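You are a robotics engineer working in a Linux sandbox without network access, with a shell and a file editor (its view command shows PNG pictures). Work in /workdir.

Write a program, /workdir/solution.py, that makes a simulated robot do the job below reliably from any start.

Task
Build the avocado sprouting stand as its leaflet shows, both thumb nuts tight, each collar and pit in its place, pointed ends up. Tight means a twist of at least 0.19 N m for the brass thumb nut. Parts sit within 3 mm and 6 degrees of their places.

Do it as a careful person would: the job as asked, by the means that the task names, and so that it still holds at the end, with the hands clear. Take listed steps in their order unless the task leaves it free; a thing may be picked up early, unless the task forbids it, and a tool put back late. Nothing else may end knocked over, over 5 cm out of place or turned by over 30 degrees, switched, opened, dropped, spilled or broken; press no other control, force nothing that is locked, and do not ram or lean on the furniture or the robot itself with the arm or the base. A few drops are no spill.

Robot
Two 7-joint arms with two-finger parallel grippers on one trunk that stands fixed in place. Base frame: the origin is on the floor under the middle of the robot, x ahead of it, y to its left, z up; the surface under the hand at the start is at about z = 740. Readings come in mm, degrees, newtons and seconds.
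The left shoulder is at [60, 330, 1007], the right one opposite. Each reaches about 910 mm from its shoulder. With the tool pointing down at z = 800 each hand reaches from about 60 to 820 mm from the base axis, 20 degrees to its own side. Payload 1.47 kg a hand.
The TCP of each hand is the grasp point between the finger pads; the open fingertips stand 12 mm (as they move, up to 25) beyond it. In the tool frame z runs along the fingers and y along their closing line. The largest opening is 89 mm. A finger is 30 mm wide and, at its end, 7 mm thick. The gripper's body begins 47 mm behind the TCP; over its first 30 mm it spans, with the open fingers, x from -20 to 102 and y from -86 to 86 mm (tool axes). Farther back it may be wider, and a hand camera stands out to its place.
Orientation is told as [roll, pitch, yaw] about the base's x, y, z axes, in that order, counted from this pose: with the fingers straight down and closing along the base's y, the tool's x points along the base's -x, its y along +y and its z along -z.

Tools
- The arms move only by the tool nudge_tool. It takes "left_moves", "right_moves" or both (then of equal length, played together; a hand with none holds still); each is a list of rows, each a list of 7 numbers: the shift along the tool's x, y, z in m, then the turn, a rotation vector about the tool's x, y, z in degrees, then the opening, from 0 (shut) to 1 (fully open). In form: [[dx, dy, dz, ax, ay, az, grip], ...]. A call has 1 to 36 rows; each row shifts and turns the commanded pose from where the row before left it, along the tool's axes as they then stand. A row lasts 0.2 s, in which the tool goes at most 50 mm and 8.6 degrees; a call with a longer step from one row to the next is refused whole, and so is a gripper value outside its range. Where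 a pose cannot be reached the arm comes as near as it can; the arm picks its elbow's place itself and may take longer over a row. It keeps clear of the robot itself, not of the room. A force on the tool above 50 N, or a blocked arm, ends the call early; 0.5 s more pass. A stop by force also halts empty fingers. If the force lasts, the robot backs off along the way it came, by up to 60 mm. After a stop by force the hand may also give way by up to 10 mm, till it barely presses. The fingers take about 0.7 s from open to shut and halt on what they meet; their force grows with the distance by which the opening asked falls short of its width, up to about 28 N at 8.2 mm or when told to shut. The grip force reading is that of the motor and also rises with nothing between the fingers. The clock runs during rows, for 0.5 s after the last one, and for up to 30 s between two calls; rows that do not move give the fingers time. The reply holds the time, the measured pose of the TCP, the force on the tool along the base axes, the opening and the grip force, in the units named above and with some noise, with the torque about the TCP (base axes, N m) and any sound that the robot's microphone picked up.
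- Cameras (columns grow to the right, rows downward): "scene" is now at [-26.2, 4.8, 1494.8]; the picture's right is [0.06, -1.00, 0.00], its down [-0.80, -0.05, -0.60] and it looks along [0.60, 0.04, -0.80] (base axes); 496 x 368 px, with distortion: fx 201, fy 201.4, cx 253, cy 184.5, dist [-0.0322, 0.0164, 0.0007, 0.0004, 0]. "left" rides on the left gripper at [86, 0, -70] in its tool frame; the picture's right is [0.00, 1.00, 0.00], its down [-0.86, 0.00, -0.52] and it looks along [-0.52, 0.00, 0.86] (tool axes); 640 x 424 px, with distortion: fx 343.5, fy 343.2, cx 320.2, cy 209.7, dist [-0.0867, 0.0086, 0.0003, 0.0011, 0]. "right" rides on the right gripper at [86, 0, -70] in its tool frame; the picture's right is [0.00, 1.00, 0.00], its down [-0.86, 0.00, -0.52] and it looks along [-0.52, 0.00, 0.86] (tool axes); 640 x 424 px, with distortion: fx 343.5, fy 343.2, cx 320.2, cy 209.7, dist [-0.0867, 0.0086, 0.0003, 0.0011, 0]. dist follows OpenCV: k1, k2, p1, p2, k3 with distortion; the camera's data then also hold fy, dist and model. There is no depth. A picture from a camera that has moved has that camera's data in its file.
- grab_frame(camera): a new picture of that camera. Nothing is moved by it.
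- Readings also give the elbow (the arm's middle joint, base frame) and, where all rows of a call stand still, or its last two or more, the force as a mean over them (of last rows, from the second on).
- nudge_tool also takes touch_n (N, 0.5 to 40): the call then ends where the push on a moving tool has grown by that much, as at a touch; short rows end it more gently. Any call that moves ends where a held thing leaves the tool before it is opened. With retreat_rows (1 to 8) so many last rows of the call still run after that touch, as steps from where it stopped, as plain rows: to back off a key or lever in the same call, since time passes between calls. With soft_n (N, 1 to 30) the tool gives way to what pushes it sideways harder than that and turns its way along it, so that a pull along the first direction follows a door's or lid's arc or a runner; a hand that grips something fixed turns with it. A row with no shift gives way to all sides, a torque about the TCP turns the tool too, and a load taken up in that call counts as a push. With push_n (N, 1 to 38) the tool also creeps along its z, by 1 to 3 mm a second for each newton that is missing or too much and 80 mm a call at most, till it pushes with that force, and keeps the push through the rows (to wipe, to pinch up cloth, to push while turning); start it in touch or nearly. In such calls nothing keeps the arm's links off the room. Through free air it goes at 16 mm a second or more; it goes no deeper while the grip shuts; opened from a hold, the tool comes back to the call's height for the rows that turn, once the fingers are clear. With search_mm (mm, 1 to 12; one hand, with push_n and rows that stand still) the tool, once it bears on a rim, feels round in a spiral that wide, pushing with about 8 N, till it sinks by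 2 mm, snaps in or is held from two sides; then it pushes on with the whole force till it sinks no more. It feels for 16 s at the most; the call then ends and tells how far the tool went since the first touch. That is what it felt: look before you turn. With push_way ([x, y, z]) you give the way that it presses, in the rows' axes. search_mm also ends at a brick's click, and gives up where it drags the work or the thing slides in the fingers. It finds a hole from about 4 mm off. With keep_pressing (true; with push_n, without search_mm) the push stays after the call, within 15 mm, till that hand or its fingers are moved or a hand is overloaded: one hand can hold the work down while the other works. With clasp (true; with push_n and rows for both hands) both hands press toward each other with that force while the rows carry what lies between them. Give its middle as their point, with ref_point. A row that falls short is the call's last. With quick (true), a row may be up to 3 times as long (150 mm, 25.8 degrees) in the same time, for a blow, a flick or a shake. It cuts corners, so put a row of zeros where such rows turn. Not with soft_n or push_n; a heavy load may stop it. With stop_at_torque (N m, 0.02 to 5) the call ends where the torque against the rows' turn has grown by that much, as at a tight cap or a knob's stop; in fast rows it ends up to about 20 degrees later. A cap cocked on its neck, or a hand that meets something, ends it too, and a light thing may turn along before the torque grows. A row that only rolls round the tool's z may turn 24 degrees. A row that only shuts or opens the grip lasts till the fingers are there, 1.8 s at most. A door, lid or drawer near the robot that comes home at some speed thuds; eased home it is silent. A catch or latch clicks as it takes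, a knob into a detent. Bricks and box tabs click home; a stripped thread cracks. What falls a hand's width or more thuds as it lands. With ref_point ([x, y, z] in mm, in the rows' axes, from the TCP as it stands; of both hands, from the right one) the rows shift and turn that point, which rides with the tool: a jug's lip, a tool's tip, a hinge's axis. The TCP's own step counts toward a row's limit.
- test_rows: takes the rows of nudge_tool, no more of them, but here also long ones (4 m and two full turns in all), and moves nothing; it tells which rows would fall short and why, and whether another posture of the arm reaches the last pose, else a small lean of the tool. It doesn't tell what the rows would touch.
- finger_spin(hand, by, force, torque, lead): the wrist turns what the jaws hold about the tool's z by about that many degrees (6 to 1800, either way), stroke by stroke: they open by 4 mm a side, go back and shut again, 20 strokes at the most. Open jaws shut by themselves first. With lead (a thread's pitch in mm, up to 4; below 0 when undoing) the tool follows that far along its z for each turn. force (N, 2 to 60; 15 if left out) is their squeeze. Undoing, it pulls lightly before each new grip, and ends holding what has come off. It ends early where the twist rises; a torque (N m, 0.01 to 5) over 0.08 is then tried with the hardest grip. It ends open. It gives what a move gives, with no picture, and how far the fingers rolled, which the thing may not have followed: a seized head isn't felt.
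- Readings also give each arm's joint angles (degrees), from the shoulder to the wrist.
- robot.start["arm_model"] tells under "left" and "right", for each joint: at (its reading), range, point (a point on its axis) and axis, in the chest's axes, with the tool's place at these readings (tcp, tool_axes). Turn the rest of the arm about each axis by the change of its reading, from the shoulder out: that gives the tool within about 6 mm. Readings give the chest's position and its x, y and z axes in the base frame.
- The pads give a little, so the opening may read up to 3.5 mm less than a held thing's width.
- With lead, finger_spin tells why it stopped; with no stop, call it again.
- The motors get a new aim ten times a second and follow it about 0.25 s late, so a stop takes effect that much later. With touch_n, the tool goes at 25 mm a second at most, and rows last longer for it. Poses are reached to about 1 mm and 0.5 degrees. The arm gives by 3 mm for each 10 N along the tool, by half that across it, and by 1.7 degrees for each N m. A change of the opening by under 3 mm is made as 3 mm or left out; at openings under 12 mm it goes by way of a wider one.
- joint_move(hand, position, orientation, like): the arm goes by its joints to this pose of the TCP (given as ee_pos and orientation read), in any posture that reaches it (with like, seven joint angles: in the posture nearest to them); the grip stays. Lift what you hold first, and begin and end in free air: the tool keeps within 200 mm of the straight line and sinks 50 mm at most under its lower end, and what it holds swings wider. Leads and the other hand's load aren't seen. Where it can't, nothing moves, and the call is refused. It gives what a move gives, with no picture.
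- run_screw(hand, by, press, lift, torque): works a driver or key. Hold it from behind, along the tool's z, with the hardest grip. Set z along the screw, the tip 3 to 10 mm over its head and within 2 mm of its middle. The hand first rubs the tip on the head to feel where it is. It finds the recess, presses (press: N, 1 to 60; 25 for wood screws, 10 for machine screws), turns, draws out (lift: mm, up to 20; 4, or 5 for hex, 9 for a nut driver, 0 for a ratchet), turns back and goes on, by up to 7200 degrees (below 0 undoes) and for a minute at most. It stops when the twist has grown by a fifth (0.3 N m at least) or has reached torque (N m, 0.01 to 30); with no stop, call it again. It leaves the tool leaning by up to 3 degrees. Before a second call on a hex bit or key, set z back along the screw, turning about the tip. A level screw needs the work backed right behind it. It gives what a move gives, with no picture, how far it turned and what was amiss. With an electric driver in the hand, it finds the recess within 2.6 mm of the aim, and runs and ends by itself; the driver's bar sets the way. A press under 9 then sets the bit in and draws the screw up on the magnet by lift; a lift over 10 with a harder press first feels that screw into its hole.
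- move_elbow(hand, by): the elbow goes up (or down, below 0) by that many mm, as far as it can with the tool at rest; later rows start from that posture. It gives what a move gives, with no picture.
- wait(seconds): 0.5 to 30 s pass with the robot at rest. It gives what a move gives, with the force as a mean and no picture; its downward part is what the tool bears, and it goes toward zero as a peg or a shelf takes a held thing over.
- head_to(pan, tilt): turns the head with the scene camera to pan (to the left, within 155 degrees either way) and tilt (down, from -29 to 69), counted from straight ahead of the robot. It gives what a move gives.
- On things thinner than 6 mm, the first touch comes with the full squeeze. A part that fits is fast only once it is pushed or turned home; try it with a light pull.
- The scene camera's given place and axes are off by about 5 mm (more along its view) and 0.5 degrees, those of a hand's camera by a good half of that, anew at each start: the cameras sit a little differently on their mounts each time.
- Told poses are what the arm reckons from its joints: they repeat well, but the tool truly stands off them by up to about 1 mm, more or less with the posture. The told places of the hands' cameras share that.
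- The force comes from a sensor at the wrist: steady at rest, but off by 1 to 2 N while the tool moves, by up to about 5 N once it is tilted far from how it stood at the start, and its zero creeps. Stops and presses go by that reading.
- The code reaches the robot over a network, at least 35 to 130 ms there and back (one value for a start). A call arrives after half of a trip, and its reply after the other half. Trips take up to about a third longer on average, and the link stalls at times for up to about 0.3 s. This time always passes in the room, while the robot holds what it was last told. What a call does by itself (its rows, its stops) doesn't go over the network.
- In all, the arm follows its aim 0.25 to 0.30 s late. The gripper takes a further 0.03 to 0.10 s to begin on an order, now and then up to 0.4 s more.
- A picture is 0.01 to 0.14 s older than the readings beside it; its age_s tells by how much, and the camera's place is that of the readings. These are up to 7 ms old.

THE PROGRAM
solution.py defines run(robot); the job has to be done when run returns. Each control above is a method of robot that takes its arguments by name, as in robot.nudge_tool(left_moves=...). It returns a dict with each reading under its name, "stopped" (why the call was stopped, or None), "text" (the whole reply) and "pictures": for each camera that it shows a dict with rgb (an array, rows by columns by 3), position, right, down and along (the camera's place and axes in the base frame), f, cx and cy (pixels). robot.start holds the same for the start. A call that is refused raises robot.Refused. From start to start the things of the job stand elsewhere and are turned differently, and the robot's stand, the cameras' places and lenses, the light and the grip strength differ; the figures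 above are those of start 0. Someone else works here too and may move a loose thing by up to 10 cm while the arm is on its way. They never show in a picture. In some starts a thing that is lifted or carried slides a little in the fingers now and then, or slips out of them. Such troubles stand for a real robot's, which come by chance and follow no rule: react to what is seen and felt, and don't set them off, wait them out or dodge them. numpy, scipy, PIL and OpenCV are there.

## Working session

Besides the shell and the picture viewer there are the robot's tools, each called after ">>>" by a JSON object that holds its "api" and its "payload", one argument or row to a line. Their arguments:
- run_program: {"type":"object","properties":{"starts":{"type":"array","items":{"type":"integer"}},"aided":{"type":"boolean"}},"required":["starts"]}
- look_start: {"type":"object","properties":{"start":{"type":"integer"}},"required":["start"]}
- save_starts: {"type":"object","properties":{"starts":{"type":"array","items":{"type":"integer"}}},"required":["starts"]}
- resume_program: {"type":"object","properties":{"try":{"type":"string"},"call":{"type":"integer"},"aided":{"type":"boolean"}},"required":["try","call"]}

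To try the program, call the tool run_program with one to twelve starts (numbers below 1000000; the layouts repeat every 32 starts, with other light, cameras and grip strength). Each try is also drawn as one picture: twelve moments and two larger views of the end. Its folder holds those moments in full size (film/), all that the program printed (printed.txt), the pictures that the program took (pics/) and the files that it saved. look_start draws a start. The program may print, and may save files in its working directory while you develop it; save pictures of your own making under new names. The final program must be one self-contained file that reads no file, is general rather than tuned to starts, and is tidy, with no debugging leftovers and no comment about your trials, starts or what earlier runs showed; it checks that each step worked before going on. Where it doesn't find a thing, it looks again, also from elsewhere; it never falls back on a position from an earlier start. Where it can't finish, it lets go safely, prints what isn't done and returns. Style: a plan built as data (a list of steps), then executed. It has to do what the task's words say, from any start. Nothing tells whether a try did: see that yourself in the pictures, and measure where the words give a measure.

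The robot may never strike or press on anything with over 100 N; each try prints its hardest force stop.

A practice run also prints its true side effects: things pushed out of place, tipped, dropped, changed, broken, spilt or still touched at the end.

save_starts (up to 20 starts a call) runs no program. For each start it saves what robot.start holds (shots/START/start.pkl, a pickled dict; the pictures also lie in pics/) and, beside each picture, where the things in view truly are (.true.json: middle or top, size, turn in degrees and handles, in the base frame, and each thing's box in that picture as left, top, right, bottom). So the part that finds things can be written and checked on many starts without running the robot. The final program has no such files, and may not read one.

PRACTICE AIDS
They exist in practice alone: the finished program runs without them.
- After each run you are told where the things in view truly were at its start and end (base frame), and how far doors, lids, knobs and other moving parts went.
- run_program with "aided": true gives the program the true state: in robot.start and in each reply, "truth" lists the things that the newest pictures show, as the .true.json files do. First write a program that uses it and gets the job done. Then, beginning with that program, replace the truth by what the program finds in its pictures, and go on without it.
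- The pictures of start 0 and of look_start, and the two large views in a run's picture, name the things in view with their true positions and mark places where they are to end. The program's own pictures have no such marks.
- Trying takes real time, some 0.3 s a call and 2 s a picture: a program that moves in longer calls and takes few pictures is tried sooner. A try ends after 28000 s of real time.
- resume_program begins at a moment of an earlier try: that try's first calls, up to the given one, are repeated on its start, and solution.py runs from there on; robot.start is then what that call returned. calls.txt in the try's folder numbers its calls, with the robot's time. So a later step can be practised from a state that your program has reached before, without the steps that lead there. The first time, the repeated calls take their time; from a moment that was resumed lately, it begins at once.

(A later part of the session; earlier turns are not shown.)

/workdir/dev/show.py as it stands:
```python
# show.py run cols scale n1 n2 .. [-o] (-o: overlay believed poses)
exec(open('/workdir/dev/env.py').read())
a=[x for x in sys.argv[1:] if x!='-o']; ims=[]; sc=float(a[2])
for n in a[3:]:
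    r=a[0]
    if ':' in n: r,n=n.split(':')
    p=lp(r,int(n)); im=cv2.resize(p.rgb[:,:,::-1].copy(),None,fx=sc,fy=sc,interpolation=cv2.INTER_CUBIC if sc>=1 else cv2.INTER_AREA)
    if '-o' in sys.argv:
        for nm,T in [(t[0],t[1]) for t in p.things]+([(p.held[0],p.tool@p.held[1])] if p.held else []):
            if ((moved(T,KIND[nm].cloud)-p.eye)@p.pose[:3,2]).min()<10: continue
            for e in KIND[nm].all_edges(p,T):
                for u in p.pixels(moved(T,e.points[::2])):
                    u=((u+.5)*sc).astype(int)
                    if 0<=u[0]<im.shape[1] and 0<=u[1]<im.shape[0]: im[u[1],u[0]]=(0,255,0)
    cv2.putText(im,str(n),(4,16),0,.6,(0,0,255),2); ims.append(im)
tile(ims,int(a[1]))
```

```bash
cd /workdir && ls runs/025_start215 | head -80 && grep -n -E "DROP|EXAMINED|TROUBLE|MOVE|STEP|GAVEUP|SITS|LOWER|POISE" runs/025_start215/log.txt | cut -c1-260
```

```text
calls.txt
film
film.png
log.txt
p001.pkl
p002.pkl
p003.pkl
p004.pkl
p005.pkl
p006.pkl
p007.pkl
p008.pkl
p009.pkl
p010.pkl
p011.pkl
p012.pkl
p013.pkl
p014.pkl
p015.pkl
p016.pkl
p017.pkl
p018.pkl
p019.pkl
p020.pkl
p021.pkl
p022.pkl
p023.pkl
p024.pkl
p025.pkl
p026.pkl
p027.pkl
p028.pkl
p029.pkl
p030.pkl
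p031.pkl
p032.pkl
p033.pkl
p034.pkl
p035.pkl
p036.pkl
p037.pkl
p038.pkl
p039.pkl
p040.pkl
p041.pkl
p042.pkl
p043.pkl
p044.pkl
p045.pkl
p046.pkl
p047.pkl
p048.pkl
p049.pkl
p050.pkl
p051.pkl
p052.pkl
p053.pkl
p054.pkl
p055.pkl
p056.pkl
p057.pkl
p058.pkl
p059.pkl
p060.pkl
p061.pkl
p062.pkl
p063.pkl
p064.pkl
p065.pkl
p066.pkl
p067.pkl
p068.pkl
p069.pkl
p070.pkl
p071.pkl
p072.pkl
p073.pkl
p074.pkl
p075.pkl
p076.pkl
29:STEP 0 the post at the NEW end t90.5 cpu 17
53:EXAMINED white True [ 585.3 -191.8  740.5] [-0.  0.  1.] 
54:  MOVE leafy [ 600.1 -103.2  757.4] left final=False to [532.  388.  757.5] cost 67 [167. -11.  10.] c18 [135. -10.   0.] c2
72:LOWER leafy True pecks 0 [ 0.5 -0.2  9.5] tilt 0.2
86:EXAMINED leafy True [533.6 388.4 758.9] [-0.7  0.7 -0.1] 
87:  NO MOVE
88:STEP 0 the post at the NEW end t217.1 cpu 52
89:  MOVE POST [412.6 205.5 744.5] left final=True to [638.8 220.  747. ] cost 2 [85. -0.  0.] c2 [179.   0.   0.] c0
107:LOWER POST True pecks 0 [ 0.4  0.1 -0.7] tilt 0.2
113:SITS POST True 1 [ 0.2 -0.2 -0. ] tilt 0.0 [ 0. -0.] 
114:STEP 1 the post at the IN LEAF end t244.4 cpu 53
115:  MOVE POST [416.5 261.1 744.6] left final=True to [634.3 -39.7 747. ] cost 2 [175.  -0.  -0.] c0 [179.  -0.   0.] c2
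127:TROUBLE the part slipped out of the fingers
169:EXAMINED POST True [468.  173.1 750. ] [-0. -1. -0.] 
170:  NO MOVE
171:TROUBLE no hand can get at the part
183:EXAMINED POST True [468.  173.1 750. ] [-0. -1. -0.] 
199:EXAMINED NUT True [565.7 272.5 740.3] [-0.  0.  1.] 
200:  NO MOVE
201:TROUBLE no hand can get at the part
213:EXAMINED POST True [468.3 172.9 750. ] [-0. -1. -0.] 
229:EXAMINED NUT True [565.7 272.5 740.5] [0. 0. 1.] 
230:  NO MOVE
231:TROUBLE no hand can get at the part
243:EXAMINED POST True [468.2 172.9 750. ] [-0. -1. -0.] 
259:EXAMINED NUT True [565.7 272.5 740.6] [0. 0. 1.] 
260:  NO MOVE
261:TROUBLE no hand can get at the part
273:EXAMINED POST True [468.1 173.  750. ] [-0. -1. -0.] 
289:EXAMINED NUT True [565.7 272.6 740.3] [0. 0. 1.] 
290:  NO MOVE
291:TROUBLE no hand can get at the part
303:EXAMINED POST True [468.2 172.9 750. ] [-0. -1. -0.] 
319:EXAMINED NUT True [565.8 272.5 740.2] [-0.  0.  1.] 
320:  NO MOVE
321:TROUBLE no hand can get at the part
333:EXAMINED POST True [468.1 173.2 750. ] [-0. -1. -0.] 
349:EXAMINED NUT True [565.6 272.4 740.2] [-0.  0.  1.] 
350:  NO MOVE
351:TROUBLE no hand can get at the part
363:EXAMINED POST True [468.2 173.1 750. ] [-0. -1. -0.] 
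379:EXAMINED NUT True [565.7 272.4 740.6] [-0.  0.  1.] 
380:  NO MOVE
381:TROUBLE no hand can get at the part
382:TROUBLE no hand can get at the part
```

```bash
cd /workdir && sed -n 112,205p runs/025_start215/log.txt | cut -c1-240
```

```text
    study POST p[39] ag1.88 at[638.  220.1 746.5] d[-0.2 -0.2 -0.5] r[ 0.1  1.  -0.1]
SITS POST True 1 [ 0.2 -0.2 -0. ] tilt 0.0 [ 0. -0.] 
STEP 1 the post at the IN LEAF end t244.4 cpu 53
  MOVE POST [416.5 261.1 744.6] left final=True to [634.3 -39.7 747. ] cost 2 [175.  -0.  -0.] c0 [179.  -0.   0.] c2
  #105 t247 l nudge_ n7  p[416.2 262.2 872.1] a[175.2   0.2   0.2] F[ 0.2 -0.1 -0.1] w42.0  
    study POST p[40] ag1.95 at[416.8 260.8 744.6] d[ 0.2 -0.3 -0. ] r[0.  0.  1.1]
  #107 t248 l nudge_ n1  p[416.8 260.6 857.6] a[176.    0.1   0.2] F[ 0.4 -0.1  0.2] w42.0  
  #108 t250 l nudge_ n1 {'touch_n': 6} p[417.1 260.9 817.7] a[175.9   0.1   0.2] F[ 0.1 -0.3  0.1] w42.0  
    study POST p[41] ag1.83 at[416.2 260.8 744.6] d[-0.6 -0.   0. ] r[-0.   0.  -0.2]
  #110 t252 l nudge_ n2  p[417.  260.9 817.7] a[175.9   0.   -0.3] F[0.1 0.  0.4] w20.0  
    hold p42 (1.5, 0.05, 0.05) ag0.76 [ 0.3 -0.   0.  -0.  -0.  -0. ]
    hold p42 (4, 5, 6) ag0.76 [ 0.7 -0.  -0.2 -0.  -0.6  0. ]
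    hold p42 (0.05, 5, 3) ag0.77 [ 0.  -0.   0.  -0.  -0.3 -0. ]
  #112 t254 l nudge_ n3  p[417.  260.5 843.7] a[175.9   0.   -0.3] F[ 0.3 -0.4 -0.2] w20.0  
  #113 t256 l nudge_ n12  p[521.2 116.3 871. ] a[177.2  -0.2  -0.1] F[ 0.2 -0.3  0.5] w10.0 STOP row 6: the held thing left the tool q[ 10  14  16 116  -5  50  26]
TROUBLE the part slipped out of the fingers
  #114 t257 l nudge_ n3  p[520.7 115.9 926.2] a[177.2  -0.1   0. ] F[ 0.1 -0.1  0. ] w10.0  
  #115 t260 l nudge_ n12  p[ 431.6  440.  1045.7] a[-179.9   31.     0.1] F[ 0.2 -0.8  0.2] w88.8  q[ -4 -41 -15 150  -1  41 -17]
  #117 t263 l nudge_ n9  p[ 722.7  439.5 1045.8] a[-179.9   30.9   -0.1] F[ 0.3 -0.7  0.3] w88.8  q[  3  17 -16  94  16  39 -20]
  #119 t266 l nudge_ n9  p[ 671.2  160.  1046.2] a[-180.    30.9   -0.1] F[ 0.4 -0.5  0.3] w88.8  q[ 28  10 -11 103 -12  38  25]
  #121 t268 l nudge_ n7  p[ 432.2  160.7 1045.6] a[-179.9   31.     0.1] F[ 0.5 -0.4  0.1] w88.8  
  #123 t272 l nudge_ n9  p[ 341.6  469.5 1069.5] a[-160.2   15.1   -0.1] F[ 0.1 -0.2  0.4] w88.8  q[ 18 -55 -29 140 -28  76  20]
  #124 t274 r nudge_ n5  p[ 431.5 -439.9 1044.6] a[-179.9   30.7   -0. ] F[0.2 0.7 0.6] w88.8  
  #126 t277 r nudge_ n9  p[ 720.8 -440.3 1044.5] a[179.9  30.8  -0.1] F[0.5 0.5 0.2] w88.8  q[-50  22  47  95 -17  39   0]
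  #128 t280 r nudge_ n9  p[ 672.3 -161.  1045.6] a[179.9  30.8  -0.1] F[0.2 0.4 0.4] w88.8  q[-25  14  47 102 -30  42  37]
  #130 t283 r nudge_ n7  p[ 433.2 -159.  1045.9] a[179.9  30.8  -0.3] F[0.3 0.6 0.6] w88.8  
STOCK [('LEAFLET', 810, 88, 740), ('LEAFLET', 775, -786, 740), ('BASE', 637, 90, 740), ('HOLDER', 415, 233, 740), ('RACK', 727, -209, 741), ('bare', 728, -199, 788), ('sprouted', 720, -259, 788), ('STAKE', 715, -294, 752), ('teal', 735, 47,
  #132 t287 r nudge_ n9  p[ 339.6 -469.9 1069.5] a[160.   14.8  -0.2] F[0.2 0.2 0.6] w88.8  q[-27 -46  -1 142   2  69  -8]
  #133 t294 l nudge_ n25  p[470.8 114.3 917. ] a[52.4  0.1  0. ] F[0.4 0.  0.2] w88.8  q[  86    4  -59  123    4   55 -103]
  #135 t298 l nudge_ n15  p[471.1 114.8 897.3] a[152.4   0.1   0.1] F[ 0.   0.  -0.3] w88.8  q[ 96  10 -70 125  12  52  -9]
  #137 t301 l nudge_ n15  p[471.  114.2 928. ] a[-107.8   -0.     0.2] F[ 0.4  0.  -0.1] w88.8  q[111  22 -90 121  25  61  81]
    study POST p[51, 52, 53] ag0.43 at[473.7 115.  745.1] d[3.1 0.4 0. ] r[0.1 0.6 0.1]
    study POST p[51, 52, 53] ag0.45 at[473.8 115.1 745.1] d[ 0.1  0.1 -0. ] r[ 0.   0.  -0.3]
    study POST p[51, 52, 53] ag0.47 at[472.8 114.2 744.6] d[ 0.3 -0.3 -0.4] r[-0.6  1.4 -1.7]
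    study POST p[51, 52, 53] ag0.36 at[632.5 -39.7 746.9] d[-1.8  0.1 -0.1] r[ 0.  -0.  -0.7]
    study POST p[51, 52, 53] ag0.36 at[632.3 -39.1 746.9] d[-0.2  0.6 -0. ] r[ 0.   0.  -0.9]
    study POST p[51, 52, 53] ag0.48 at[636.1 -35.7 747.4] d[0.3 0.3 0.2] r[ 4.5 -3.8 -1.4]
    study POST p[51, 52, 53] ag0.34 at[638.8  88.6 820.1] d[ 2.1 -1.7  0.1] r[-0.  -0.1 -0.1]
    study POST p[51, 52, 53] ag0.49 at[638.9  87.9 820.1] d[ 0.1 -0.6  0. ] r[-0.   0.  -0.1]
    study POST p[51, 52, 53] ag0.48 at[642.5  84.7 815.8] d[ 1.7 -2.  -4.4] r[-2.1 -2.4 -2.3]
    study POST p[51, 52, 53] ag1.58 at[468.2 173.1 750.8] d[ 0.1 -0.1  0.1] r[-0.   0.3 -0. ]
    study POST p[51, 52, 53] ag1.22 at[466.9  84.5 749.8] d[ 0.  -0.7 -0.2] r[-0.5  0.1  0.1]
    study POST p[51, 52, 53] ag1.59 at[468.1 173.1 750. ] d[-0.  0.  0.] r[ 0.  -0.   0.1]
    study POST p[51, 52, 53] ag1.59 at[468.2 173.1 750.9] d[0.  0.  0.3] r[ 0.6 -0.5  0. ]
  #139 t310 l nudge_ n14  p[ 411.7  330.  1045.7] a[179.6  31.2  -0.1] F[ 0.4 -0.3  0.1] w88.8  q[ 153   54 -158  154   30   49  -24]
  #140 t316 l joint_ n0  p[ 412.3  328.7 1045.7] a[180.   31.1  -0.2] F[ 0.3 -0.6  0.1] w88.8  
  #141 t320 l nudge_ n14  p[466.  126.4 921.3] a[-106.5   -0.2    0.1] F[0.1 0.  0.3] w88.8  q[-17   0  43 125   0  55 100]
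  #143 t324 l nudge_ n17  p[466.9 126.9 840.5] a[153.5  -0.1   0.1] F[0.3 0.  0.1] w88.8  q[-17  11  44 130 -11  43   8]
  #145 t328 l nudge_ n17  p[467.  126.5 920.7] a[53.6  0.2  0.2] F[ 0.3  0.  -0.1] w88.8  q[ -16    0   43  124    0   55 -100]
    study POST p[54, 55, 56] ag1.57 at[468.1 173.1 750.5] d[ 0.  -0.   0.2] r[ 0.3 -0.2  0.1]
    study POST p[54, 55, 56] ag1.28 at[467.2  84.8 750.3] d[-0.  -0.4  0.1] r[-0.3 -0.3  0.2]
    study POST p[54, 55, 56] ag1.56 at[468.  173.1 750. ] d[-0. -0.  0.] r[ 0. -0.  0.]
    study POST p[54, 55, 56] ag1.57 at[468.1 173.1 750.6] d[-0.  -0.   0.2] r[ 0.5 -0.3 -0. ]
    study POST p[54, 55, 56] ag1.56 at[468.1 173.1 750.6] d[ 0.1 -0.2  0.1] r[-0.1  0.3  0.1]
    study POST p[54, 55, 56] ag1.25 at[467.1  84.8 749.9] d[ 0.  -0.4 -0.1] r[-0.6  0.2  0.1]
    study POST p[54, 55, 56] ag1.56 at[468.  173.1 750. ] d[-0.  0.  0.] r[ 0.  -0.   0.1]
    study POST p[54, 55, 56] ag1.57 at[468.1 173.1 750.6] d[ 0.  -0.   0.2] r[ 0.5 -0.3  0. ]
EXAMINED POST True [468.  173.1 750. ] [-0. -1. -0.] 
  NO MOVE
TROUBLE no hand can get at the part
  #147 t343 l nudge_ n5  p[468.1 128.4 820. ] a[53.7  0.1  0. ] F[0.4 0.2 0. ] w88.8  
  #149 t347 l nudge_ n15  p[468.2 128.3 820.1] a[153.6   0.1   0.2] F[0.6 0.2 0.2] w88.8  q[ -2  12  28 131  -8  39   6]
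  #151 t351 l nudge_ n15  p[468.  128.  820.4] a[-106.4   -0.2   -0.1] F[0.2 0.1 0.1] w88.8  q[ 10  11  16 131  -4  39 103]
    study POST p[57, 58, 59] ag1.53 at[468.  173.1 750.4] d[-0.  -0.   0.2] r[ 0.2 -0.1 -0.1]
    study POST p[57, 58, 59] ag1.28 at[467.1  84.8 750.3] d[-0.  -0.3  0.2] r[-0.1 -0.1  0.1]
    study POST p[57, 58, 59] ag1.54 at[468.  173.1 750. ] d[-0.   0.1  0. ] r[ 0. -0. -0.]
    study POST p[57, 58, 59] ag1.54 at[468.  173.1 750.5] d[-0.  -0.   0.2] r[ 0.3 -0.1 -0. ]
    study POST p[57, 58, 59] ag1.54 at[468.  173.1 750.5] d[ 0.1 -0.2  0.2] r[-0.1  0.3  0.1]
    study POST p[57, 58, 59] ag1.28 at[467.1  84.8 750.2] d[ 0.  -0.4  0.1] r[-0.4  0.4  0.3]
    study POST p[57, 58, 59] ag1.54 at[468.  173.1 750. ] d[-0.   0.1  0. ] r[ 0. -0. -0.]
    study POST p[57, 58, 59] ag1.54 at[468.  173.1 750.5] d[0.  0.  0.2] r[ 0.3 -0.1  0. ]
EXAMINED POST True [468.  173.1 750. ] [-0. -1. -0.] 
  #153 t358 l nudge_ n7  p[565.5 272.8 816.5] a[-86.5   0.    0. ] F[ 0.3  0.  -0.1] w88.8  
  #155 t362 l nudge_ n15  p[565.8 272.1 815.8] a[173.5  -0.2  -0.2] F[ 0.2  0.1 -0.3] w88.8  q[-10  20  17 118  -9  42   6]
  #157 t366 l nudge_ n15  p[566.1 272.6 816.3] a[73.5 -0.3 -0.3] F[0.2 0.1 0. ] w88.8  q[-25  22  32 119 -18  43 -88]
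    study NUT p[60, 61, 62] ag1.62 at[565.7 272.5 740.3] d[-0.2  0.   0.2] r[-0.1 -0.   0. ]
    study NUT p[60, 61, 62] ag1.22 at[565.7 272.5 758. ] d[-0.1 -0.   2. ] r[0.  0.1 0. ]
    study NUT p[60, 61, 62] ag1.63 at[565.7 272.5 740.3] d[-0.  0.  0.] r[-0. -0. -0.]
    study NUT p[60, 61, 62] ag1.64 at[565.6 272.5 740.3] d[-0.  -0.1  0. ] r[-0.3  0.2  0. ]
    study NUT p[60, 61, 62] ag1.02 at[573.8 272.7 748.8] d[-0.3  0.  -0.1] r[-0.  -0.1 -0. ]
    study NUT p[60, 61, 62] ag0.91 at[557.3 271.9 751.1] d[ 2.8 -0.2 -0.3] r[0.1 0.1 1.1]
    study NUT p[60, 61, 62] ag0.73 at[576.2 272.5 752. ] d[ 2.3 -0.2  0. ] r[-0.   0.   0.2]
    study NUT p[60, 61, 62] ag0.97 at[573.2 273.4 748.4] d[-0.7  0.3 -2.8] r[-0.2 13.2  5.3]
    study NUT p[60, 61, 62] ag1.63 at[565.7 272.5 740.3] d[-0.1  0.1 -0. ] r[-0.1 -0.   0. ]
    study NUT p[60, 61, 62] ag1.32 at[565.8 272.5 758.1] d[-0.1  0.   1.9] r[0.  0.1 0. ]
    study NUT p[60, 61, 62] ag1.63 at[565.7 272.5 740.3] d[-0. -0.  0.] r[-0. -0. -0.]
    study NUT p[60, 61, 62] ag1.62 at[565.6 272.4 740.3] d[-0.  -0.1  0. ] r[-0.4  0.3  0. ]
EXAMINED NUT True [565.7 272.5 740.3] [-0.  0.  1.] 
  NO MOVE
TROUBLE no hand can get at the part
  #159 t379 l nudge_ n7  p[467.  127.6 820.4] a[53.6 -0.2  0. ] F[ 0.5  0.2 -0.3] w88.8  
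  #161 t383 l nudge_ n15  p[467.7 127.2 820.1] a[153.7   0.    0.2] F[0.4 0.  0. ] w88.8  q[ -2  12  29 131  -9  39   6]
  #163 t387 l nudge_ n15  p[467.3 127.2 820.1] a[-106.5   -0.1   -0.1] F[ 0.3  0.  -0.1] w88.8  q[ 10  11  16 131  -5  39 103]
    study POST p[63, 64, 65] ag1.55 at[468.3 172.9 750.8] d[ 0.2 -0.2  0.5] r[ 0.3 -0.2 -0. ]
```

View /workdir/runs/025_start215/film.png

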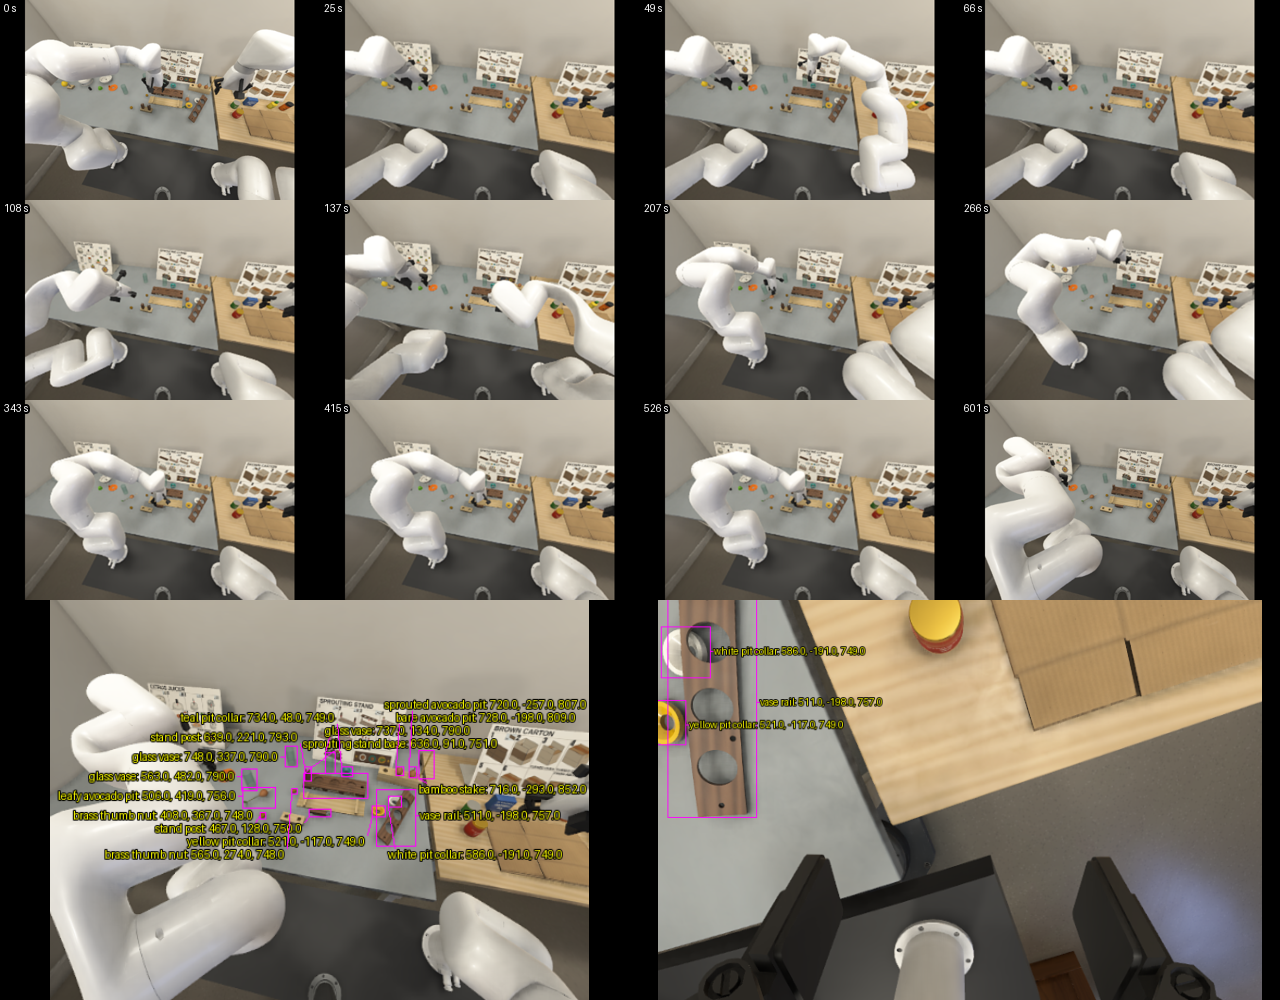

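```bash
cd /workdir && python dev/show.py 025_start215 3 0.8 51 52 53 54 55 56 && cat dev/t_now.py && time python dev/t_now.py 025_start215 -1 1 2>&1 | tail -40
```

```text
# t_now.py RUN pic step [n]: plan from the things noted with a picture
import sys; sys.argv,A=sys.argv[:1],sys.argv[1:]
__name__='x'; exec(open('/workdir/dev/t_plan.py').read())
def state(run,n):
    d=pickle.load(open(sorted(glob.glob(f'/workdir/runs/{run}*/s[0-9]*.pkl'))[-1],'rb')); S=Scene(list(PARTS.values())); S.table=d['table']; S.clutter=d['clutter']
    for name,T,g in lp(run,n if n>0 else pics(run)[n]).things:
        t=S.add(KIND[name],T)
        if g is not None: t.goal=[p.goal for p in PARTS.values() if p.kind is t.kind and np.allclose(p.goal,g)][0]
        if name=='BASE': S.base=t
    return S
if len(A)>2:
    S=state(A[0],int(A[1])); print(plan(S,int(A[2]),int(A[2])+(int(A[3]) if len(A)>3 else 1),room=False,verbose=True))
FAIL POST [8s max 8]
real	0m8.317s
user	0m8.289s
sys	0m0.090s
```

View /workdir/pics/m.png

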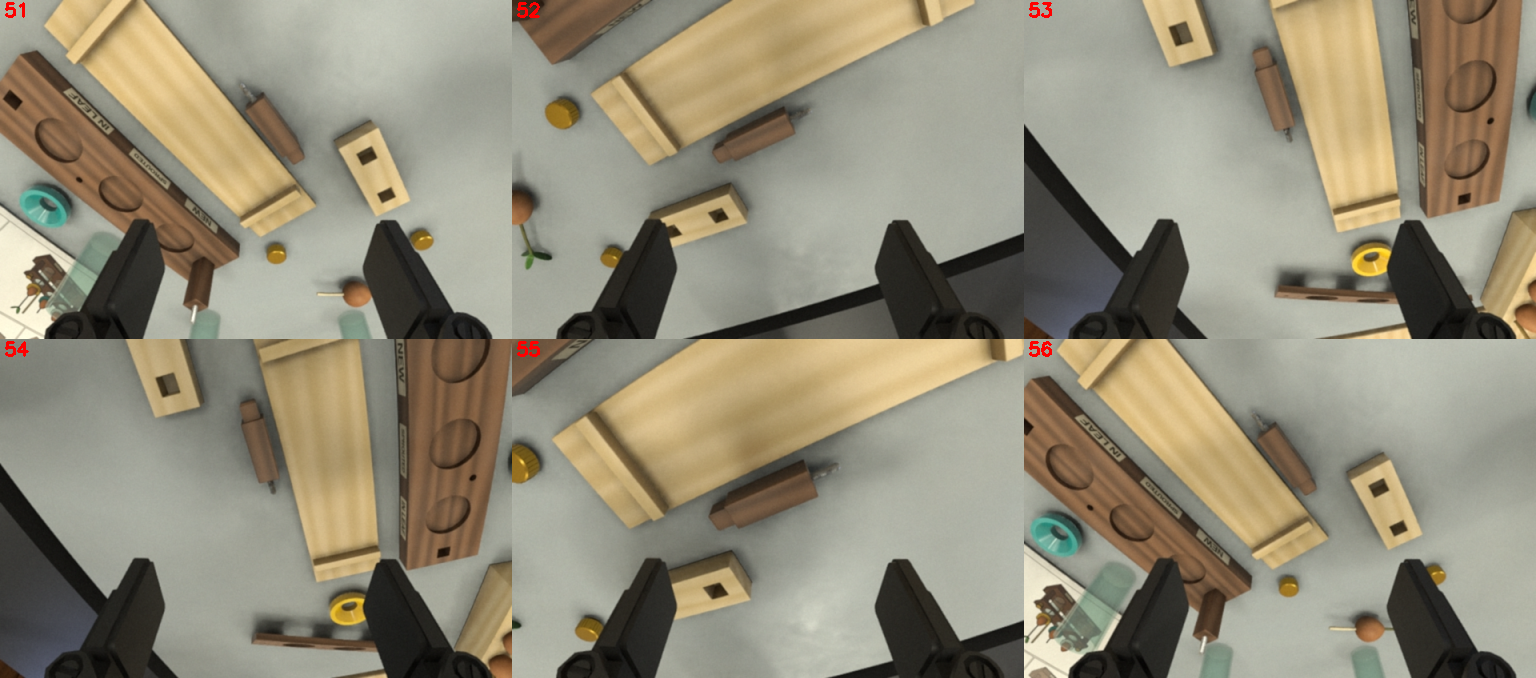

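```bash
cd /workdir && wc src/* && cat src/70_planning.py
```

```text
    12     35    270 src/00_head.py
    40    176   1114 src/05_sizes.py
   124    421   3493 src/10_geometry.py
   254   1477  12932 src/20_picture.py
    49    451   3371 src/25_colour.py
   207   1517  12213 src/30_models.py
    47    311   2531 src/35_calibration.py
   273   2097  16659 src/40_finding.py
   180    945   8307 src/50_hand.py
   240   1339  11810 src/60_scene.py
   374   2734  21652 src/70_planning.py
   208   1201  10923 src/75_looking.py
   323   1814  15953 src/80_building.py
    50    295   2328 src/90_plan.py
  2381  14813 123556 total
# ---------------------------------------------------------------- planning

TIP_IN_VIEW = (-20, -10, 0, 10, 20, 30, 40, 60)
THIN = STAKE, POST, PITS["sprouted"], PITS["leafy"]
HANDLES = {RAIL: (0, 20, 39), RACK: (0, 20, 40, 60, 80), BASE: (0, 20, 40, 60, 80), HOLDER: (0, 30), STAND: (120, 135)}


def grip_on(kind, pitch, along=0.0, lying=False):
    """The tool's pose in a part's frame when it holds the part with this pitch."""
    cos, sin = math.cos(math.radians(pitch)), abs(math.sin(math.radians(pitch)))
    aside = -np.clip(pitch / 4, -7, 7) if kind.height < 30 else 0.0
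    if lying:
        along += math.copysign(max(0.0, 10 * sin + 15 * cos + 0.5 - kind.width / 2), pitch)
    turn = tool_turn(0, pitch)
    return frame((along, 0, kind.low + 10 * cos + (15 - abs(aside)) * sin) - turn @ (aside, 0, finger_reach(kind.width) - 10), turn)


def pinch_on(kind, pitch, aside, inset, skew=0.0):
    """Like grip_on, with the part's middle this far from the pads' centre line and from their end."""
    turn = rotation((skew, 0, 0)) @ tool_turn(0, pitch)
    return frame((0, 0, kind.middle) - turn @ (aside, 0, finger_reach(kind.width) - 1.5 - inset), turn)


def grip_across(kind, pitch, height, depth):
    """Like grip_on, for a part on its side: at this height on it, with the pads reaching so far past its axis at the most."""
    turn = tool_turn(0, pitch)
    along = math.copysign(max(0.0, 10 * abs(turn[0, 2]) + 15 * abs(turn[2, 2]) - depth), pitch)
    return frame((along, 0, height) - turn @ (0, 0, finger_reach(kind.width) - 10), turn)


def either_way(sizes):
    return [value for size in sizes for value in sorted({size, -size}, reverse=True)]


def cheapest(options):
    return min(filter(None, options), key=lambda option: option.cost, default=None)


def tightness(distances):
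    """What it costs to pass things at these distances."""
    return sum((12 - room) ** 2 / 10 + 20 / room - 20 / 12 if room >= 0.5 else math.inf for room in distances if room < 12)


class Grip:
    """A way to hold a part: the tool's pose in the part's frame, the turns about its axis to try and a cost of its own."""

    def __init__(self, tool, turns, cost=0.0, only_carries=False):
        self.tool, self.turns, self.cost = tool, turns, cost
        self.sets_upright = not only_carries and tool[2, 2] < -0.1 and abs(tool[2, 1]) < 0.1


@functools.lru_cache(maxsize=None)
def grips(kind, posture):
    if kind in HANDLES:
        return [Grip(flat(0, 0, higher, turn) @ grip_on(kind, pitch, along), (0,), (abs(along) - HANDLES[kind][0]) / 4 + 10 * higher)
                for higher in (0, 2) for along in either_way(HANDLES[kind]) for turn in (0, 180)
                for pitch in either_way((0, 15, 30, 45) if kind is STAND else (0, 15))]
    turns = range(0, 360, 90 if kind.sides else 10 if posture == 1 else 15)
    pitches = (60, 50, 70, 40, 80) if posture else (0, 10, 20, 30, 40)
    if kind.layer == "pit":
        pitches = (*pitches, 100, 110, 120, 130, 140, 150) if posture else (40, 50, 60, 70) if kind is PITS["leafy"] else pitches
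        behind_leaves = (40, 50) if kind is PITS["leafy"] else ()
        return [Grip(pinch_on(kind, pitch, -np.sign(pitch * (90 - abs(pitch))) * (15 - inset), inset, skew), turns,
                     cost + abs(skew) + 40 * (pitch in behind_leaves) + 5 * (pitch < 10))
                for inset, skews, cost in ((2.7, (0,), 0), (1.2, (0,), 20), (2.7, (15, 30), 10), (-0.3, (0,), 50))
                for skew in either_way(skews) if posture or not skew for pitch in either_way(pitches)]
    if posture and kind.height < 30:
        turning = [Grip(pinch_on(kind, pitch, aside, 3.0), turns, abs(aside)) for aside in either_way((0, 4, 8, 11))
                   for pitch in either_way((55, 60, 35, 30, 90) if posture == 1 else (150, 145, 125, 120))]
        return turning + [Grip(kind.rest(2) @ grip.tool, turns) for grip in grips(kind, 0) if posture == 2]
    if kind is STAKE:
        raising = [Grip(frame((0, 0, -24 * lying)) @ grip_on(kind, pitch, lying=lying), turns,
                        60 * (lying > posture) + 50 * (pitch not in TIP_IN_VIEW))
                   for lying in (False, True)[posture > 0:] for pitch in either_way(range(30 * lying, 71, 10))]
    else:
        raising = [Grip(grip_on(kind, pitch, lying=posture > 0), turns) for pitch in either_way(pitches)]
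    heights = kind.middle + {POST: 17, VASE: 32, STAKE: 42}.get(kind, 0) * np.array(either_way((0, 1, 2) if kind is STAKE else (0, 1)))
    return raising + [Grip(grip_across(kind, pitch, height, depth), turns, cost + abs(height - kind.middle) / 4, only_carries=True)
                      for depth, cost in ((kind.width / 2 - 0.5, 0), (5.0, 15))[:1 + (kind is not STAKE)] if posture
                      for height in heights for pitch in either_way((90, 70, 110, 50, 130))]


class Stance:
    """One way for a hand to be at a part: the tool's pose, how wide the fingers are and which way they leave."""

    def __init__(self, cost, turn, tool, opening, way):
        self.cost, self.turn, self.tool, self.opening, self.way = cost, turn, tool, opening, way


class Move:
    """How one hand takes a part up and sets it down, in its place (final) or on the table."""

    def __init__(self, part, goal, hand, grip, pick, place):
        self.part, self.goal, self.hand, self.grip, self.pick, self.place = part, goal, hand, grip, pick, place
        self.cost = grip.cost + pick.cost + place.cost
        self.final = True


class Planner:
    EASY = 70.0
    HOPELESS = 170.0

    def __init__(self, scene, hands):
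        self.scene, self.hands = scene, hands
        self.answers = {}

    def rise(self, part, pose):
        """How far a part has to go up from a pose to be free."""
        cloud = moved(pose, part.kind.core)
        return next((z for z in range(10, 130, 4) if self.scene.clearance(cloud + z * UP, part) > 8), 130)

    def in_the_way(self, part, pose):
        """The loose parts that lie in or over a part's room at this pose. What only touches it where it is does not count."""
        cloud = moved(pose, part.kind.core) + np.arange(0, 90, 8)[:, None, None] * UP
        touching = self.scene.distances(cloud[0], part) if pose is part.pose else {}
        return [thing for thing, distance in self.scene.distances(cloud[1:].reshape(-1, 3), part).items()
                if distance < min(touching.get(thing, 0.0), 0.0) - 1 and thing.movable and thing.pose[2, 3] > pose[2, 3] - thing.kind.width
                and not (part.kind is RAIL and thing.kind in COLLARS.values())]

    def crowding(self, part, pose, tool, opening, way):
        """What it costs to bring the gripper this way to this pose and to close it there."""
        sweep = np.array([0, 12, 30, 60])[:, None, None] * way
        points = moved(tool, gripper_cloud(round(opening))) + sweep
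        room = [3 * (points[0, :, 2].min() - TABLE - 1)]
        for thing, distance in self.scene.distances(points.reshape(-1, 3), part, 16.0).items() if room[0] > 0.5 else ():
            if distance > 2 and thing.kind in THIN:
                cloud = (moved(thing.pose, thing.kind.cloud) - sweep).reshape(-1, 3)
                distance = min(distance, *(solid.distance(cloud, tool) for solid in GRIPPER_SOLIDS))
            room.append(distance - 2 * (thing.goal is None))
        if part.kind is PITS["leafy"]:
            room.append(part.kind.solids[-1].distance(points.reshape(-1, 3), pose))
        if part.kind.height > 60:
            room.append(part.kind.solids[-1 - (part.kind is PITS["leafy"])].distance(
                points[:, -len(GRIPPER_BODY):].reshape(-1, 3), pose) + 4)
        if min(room) < 0.5 or self.scene.clearance(moved(tool, gripper_cloud(round(part.kind.width))), part) < -0.6:
            return math.inf
        return tightness(room)

    def reachable(self, hand, pose, grip, rise):
        """The turns in which a hand can hold a part at this pose and lift it, each as (effort, turn, tool), the easiest first."""
        options = []
        for turn in grip.turns:
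            tool = pose @ flat(0, 0, 0, turn) @ grip.tool
            slant = angle_between(tool[:3, 2], -UP)
            if slant < (82 if tool[2, 3] > TABLE + 150 else 72):
                spare, twist = hand.spare_reach(shifted(tool, rise * UP)), abs(hand.twist(tool))
                if spare > 4 and twist < (150 if slant < 25 else 110):
                    options.append(((slant / 12) ** 2 + (twist / 60) ** 2 + 60 / spare, turn, tool))
        return sorted(options, key=lambda option: option[0])

    def stance(self, hand, part, pose, grip, rise, limit):
        """The best stance of a hand at a part in this pose that costs less than limit, or None."""
        question = hand, part, pose.tobytes(), grip, tuple(thing.pose.tobytes() for thing in self.scene.things if thing is not part)
        tried, best = self.answers.get(question, (0.0, None))
        if not best and limit > tried:
            bound = limit
            for effort, turn, tool in self.reachable(hand, pose, grip, rise):
                effort += tightness([self.scene.headroom(hand.forearm(tool), part)]) if effort < bound - 0.5 else 0.0
                for room, narrowness in ((22, 0), (12, 3)):
                    opening = min(part.kind.width + room, FULL_OPENING)
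                    for way in (UP, -tool[:3, 2])[:1 + (tool[2, 2] > -0.99)]:
                        if effort + narrowness < bound - 0.5:
                            cost = effort + narrowness + self.crowding(part, pose, tool, opening, way)
                            if cost < bound:
                                best, bound = Stance(cost, turn, tool, opening, way), cost
            self.answers[question] = limit, best
        return best if best and best.cost < limit else None

    def transfer(self, part, goal, upright_tool=False, limit=HOPELESS):
        """The best way to take a part from where it is to a goal with one hand, or None."""
        if self.in_the_way(part, part.pose) or self.in_the_way(part, goal):
            return None
        rises = self.rise(part, part.pose), self.rise(part, goal)
        best = None
        for grip in grips(part.kind, posture_of(part.pose)):
            usable = tilt(goal) > 45 or grip.sets_upright and (grip.tool[2, 2] < -0.999 or not upright_tool)
            for hand in self.hands if usable else ():
                pick = self.stance(hand, part, part.pose, grip, rises[0], limit - grip.cost)
                place = pick and self.stance(hand, part, goal, grip, rises[1], limit - grip.cost - pick.cost)
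                if place:
                    best = Move(part, goal, hand, grip, pick, place)
                    limit = best.cost
        return best

    def hardship(self, part, limit=HOPELESS):
        """What it costs at the least to take a part up; the limit if that is not less."""
        rise = self.rise(part, part.pose)
        for grip in () if self.in_the_way(part, part.pose) else grips(part.kind, posture_of(part.pose)):
            for hand in self.hands:
                stance = self.stance(hand, part, part.pose, grip, rise, limit - grip.cost)
                limit = grip.cost + stance.cost if stance else limit
        return limit

    def can_be_taken(self, part, limit=HOPELESS):
        return self.hardship(part, limit) < limit

    def shove(self, board, measure, worth):
        """The slide of a board that brings a measure of hardship lowest, if that is under worth; or None."""
        start, load = board.pose, [board, *self.scene.riders(board)]
        cloud = moved(start, board.kind.solids[0].cloud(5))
        present = self.scene.distances(cloud, board)
        best = None
        for length, way in itertools.product((SHOVE / 2, SHOVE, 1.7 * SHOVE, 2.5 * SHOVE), range(0, 360, 30)):
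            step = length * compass(way)
            goal = shifted(start, step)
            swept = self.scene.distances(np.vstack([cloud + step * share for share in (0.25, 0.5, 0.75, 1)]), board)
            if ((gap(goal, board.home) < SHOVE + 1 or board is self.scene.base) and self.scene.inland(goal[None, :3, 3]) > 50
                    and all(room > min(present.get(thing, 4), 4) - 0.5 for thing, room in swept.items() if thing not in load)):
                with self.scene.carried(board, goal):
                    rest = measure(worth) + length / 4 + max(0.0, 150 - self.scene.inland(goal[None, :3, 3])) / 5
                move = rest < worth and self.slide(board, goal)
                if move:
                    best, worth, move.final, move.cost = move, rest, False, move.cost + rest
        return best

    def slide(self, board, goal):
        """The best way to grip a board and slide it to a goal, or None."""
        best, limit = None, self.HOPELESS
        held = Thing(STAND, board.pose) if self.scene.kind_of(board) is STAND else board
        for grip in grips(held.kind, 0):
            for hand in self.hands:
                pick = self.stance(hand, held, board.pose, grip, 0, limit - grip.cost)
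                with self.scene.carried(board, goal):
                    place = pick and self.stance(hand, held, goal, grip, 0, limit - grip.cost - pick.cost)
                if place:
                    best = Move(board, goal, hand, grip, pick, place)
                    limit = best.cost
        return best

    @staticmethod
    def rests(part, posture, x, y):
        """The poses in which a part may be set down at a spot. A small one that is turned over is let go of just above it."""
        lift = TURNING_ROOM * (posture != posture_of(part.pose) and part.kind.height < 30)
        yaws = range(0, 360, 45) if posture == 1 else (heading(part.pose[:, 0]),)
        return [flat(x, y, TABLE + lift, yaw) @ part.kind.rest(posture) for yaw in yaws]

    def free_spots(self, part, posture, shun):
        """Poses on the open table, far from those to shun, where a part can be set down; the roomiest first."""
        spots = []
        for x in range(360, 721, 40):
            for y in range(-400, 401, 40):
                bare = (np.linalg.norm(self.scene.clutter - (x, y), axis=1) > 90).all()
                far = all(gap(frame((x, y, 0)), other) > 150 for other in shun)
                for pose in self.rests(part, posture, x, y) if bare and far else ():
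                    cloud = moved(pose, part.kind.cloud)
                    room = min([self.scene.inland(cloud[::5]) - 30, 70, *self.scene.distances(cloud, part, 70.0).values()])
                    if room > 15:
                        spots.append((pose, room - math.hypot(x - 500, y) / 12))
        return [pose for pose, _ in sorted(spots, key=second, reverse=True)]

    def aside(self, part, onward, shun=(), limit=math.inf):
        """A move to a free spot on the table, with the cost of going on from there; None if that is not under the limit.

        A fallen part is turned toward upright on the way. Where that is hard, it may be carried as it lies.
        """
        present = posture_of(part.pose)
        best = self.relay(part, max(present - 1, int(not part.kind.stands)), onward, shun, limit)
        if present and part.kind.stands and (not best or best.cost > self.EASY):
            return self.relay(part, present, onward, shun, best.cost - 35 if best else limit) or best
        return best

    def relay(self, part, posture, onward, shun, limit):
        start, found, least = part.pose, [], self.hardship(part) + 20
        for spot in self.free_spots(part, posture, shun)[:120] if least < min(limit, self.HOPELESS) else ():
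            part.pose = spot
            rest = onward()
            part.pose = start
            move = rest is not None and self.transfer(part, spot, limit=min(limit - rest - 20, self.HOPELESS))
            if move:
                move.final, move.cost = False, move.cost + rest + 20
            if move or rest is not None and least + rest > limit - 20:
                found.append(move)
            if len(found) > 5 or move and move.cost < self.EASY:
                break
        return cheapest(found)

    def unblocked(self, parts, own_move, places=(), depth=2):
        """The best move that one of these parts has or, if it has no good one, the move of a thing that is in its way."""
        best = cheapest(map(own_move, parts))
        for part in parts if depth and (not best or best.cost > 2 * self.EASY) else ():
            for other in self.scene.neighbours((part.pose, *places), part)[:4]:
                self.scene.things.remove(other)
                freed = own_move(part)
                self.scene.things.append(other)
                if freed and (not best or freed.cost + 40 < best.cost):
                    shun = part.pose, freed.goal, self.scene.base.pose
                    best = cheapest([best, self.unblocked([other], lambda thing: self.aside(thing, lambda: freed.cost, shun),
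                                                          depth=0 if best else depth - 1)])
            present = self.hardship(part)
            for board in self.scene.boards(part) if present > self.EASY and (not best or best.part is part or not best.part.kind.stands) else ():
                best = self.shove(board, lambda limit: self.hardship(part, limit), present - 30) or best
        return best

    def next_move(self, parts, goal, upright_tool):
        """The move that best brings one of these parts nearer to the goal, straight or by way of the table."""

        def onward(part):
            posture = posture_of(part.pose)
            if posture and part.kind.height < 30:
                turns = (self.transfer(part, pose) for pose in self.rests(part, posture - 1, *part.pose[:2, 3]))
                return next((move.cost + 30 * posture for move in turns if move and move.cost < self.EASY), None)
            move = self.transfer(part, goal, upright_tool)
            return move and move.cost

        def own_move(part):
            move = self.transfer(part, goal, upright_tool)
            if move and move.cost < self.EASY or self.in_the_way(part, goal):
                return move
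            return self.aside(part, lambda: onward(part), limit=move.cost if move else math.inf) or move

        self.answers.clear()
        return cheapest(self.transfer(part, goal, upright_tool, self.EASY) for part in parts) or self.unblocked(parts, own_move, (goal,))

    def room_making(self, places):
        """A move for a part that the growing stand would hem in, or None."""
        base = self.scene.base
        self.answers.clear()

        def remoteness(_):
            tools = [base.pose @ place.goal @ frame((0, 0, 30), TOOL_DOWN) for place in places if place.kind is NUT]
            return 4 * max(0.0, 40 - min(max(hand.spare_reach(tool) for hand in self.hands) for tool in tools))

        nearer = remoteness(0) > 120 and self.shove(base, remoteness, remoteness(0))
        if nearer:
            return nearer
        for part in [thing for thing in self.scene.things if thing.movable]:
            first = next(index for index, place in enumerate(places) if place.kind is part.kind)

            def onward():
                with self.scene.filled(places[:first]):
                    move = self.transfer(part, base.pose @ places[first].goal, part.kind is NUT)
                return move and move.cost

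            cloud = moved(part.pose, part.kind.cloud)
            if BASE.solids[0].distance(cloud, base.pose) < 90:
                with self.scene.filled(places[:first]):
                    free = self.can_be_taken(part, self.EASY / 2) and STAND_ROOM.distance(cloud, base.pose) > 0
                move = not free and self.unblocked([part], lambda thing: self.aside(thing, onward))
                if move:
                    return move
        return None

    def route(self, hand, goal):
        """Poses that take a hand, with what it holds, to a goal over all that is in the way."""
        cloud = np.vstack([gripper_cloud(width) for width in {round(hand.opening), round(hand.opening if hand.part else hand.asked)}])
        if hand.part:
            cloud = np.vstack([cloud, moved(hand.hold, hand.part.kind.cloud)])

        def clearance(pose):
            return min(self.scene.clearance(moved(pose, cloud), hand.part), self.scene.headroom(hand.forearm(pose), hand.part) + 8)

        start, spare = hand.aim, 90 if hand.strained else 15
        leaving, arriving = (min(16.0, clearance(pose) - 1) for pose in (start, goal))
        lowest = max(start[2, 3], goal[2, 3])
        best = -math.inf, None
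        for height in np.arange(lowest, max(1200, lowest + 1), 25):
            up = hand.climb(start, height, spare)
            way_out = max(min(clearance(pose) - leaving for pose in [start, *hand.through(up, 15.0)]), -11.0)
            for retreat, inward in ((0, 0), (120, 0), (-70, 0), (0, 45)):
                down = hand.climb(goal, height, spare, inward)[::-1]
                middle = shifted(hand.line(up[-1], down[0], count=2)[0], (-retreat, 0, 0))
                across = [up[-1], hand.within_reach(hand.clear_of_shoulder(middle), spare), down[0]]
                slack = way_out
                for corners, need in ((across, 16.0), (down, arriving)):
                    for pose in hand.through(corners, 15.0):
                        if slack > best[0]:
                            slack = min(slack, clearance(pose) - need)
                if slack > best[0]:
                    best = slack, up + across + down
                if slack >= 0:
                    return hand.through(best[1])
        if best[0] < -12:
            raise Trouble("there is no free way for the hand")
        return hand.through(best[1])
```

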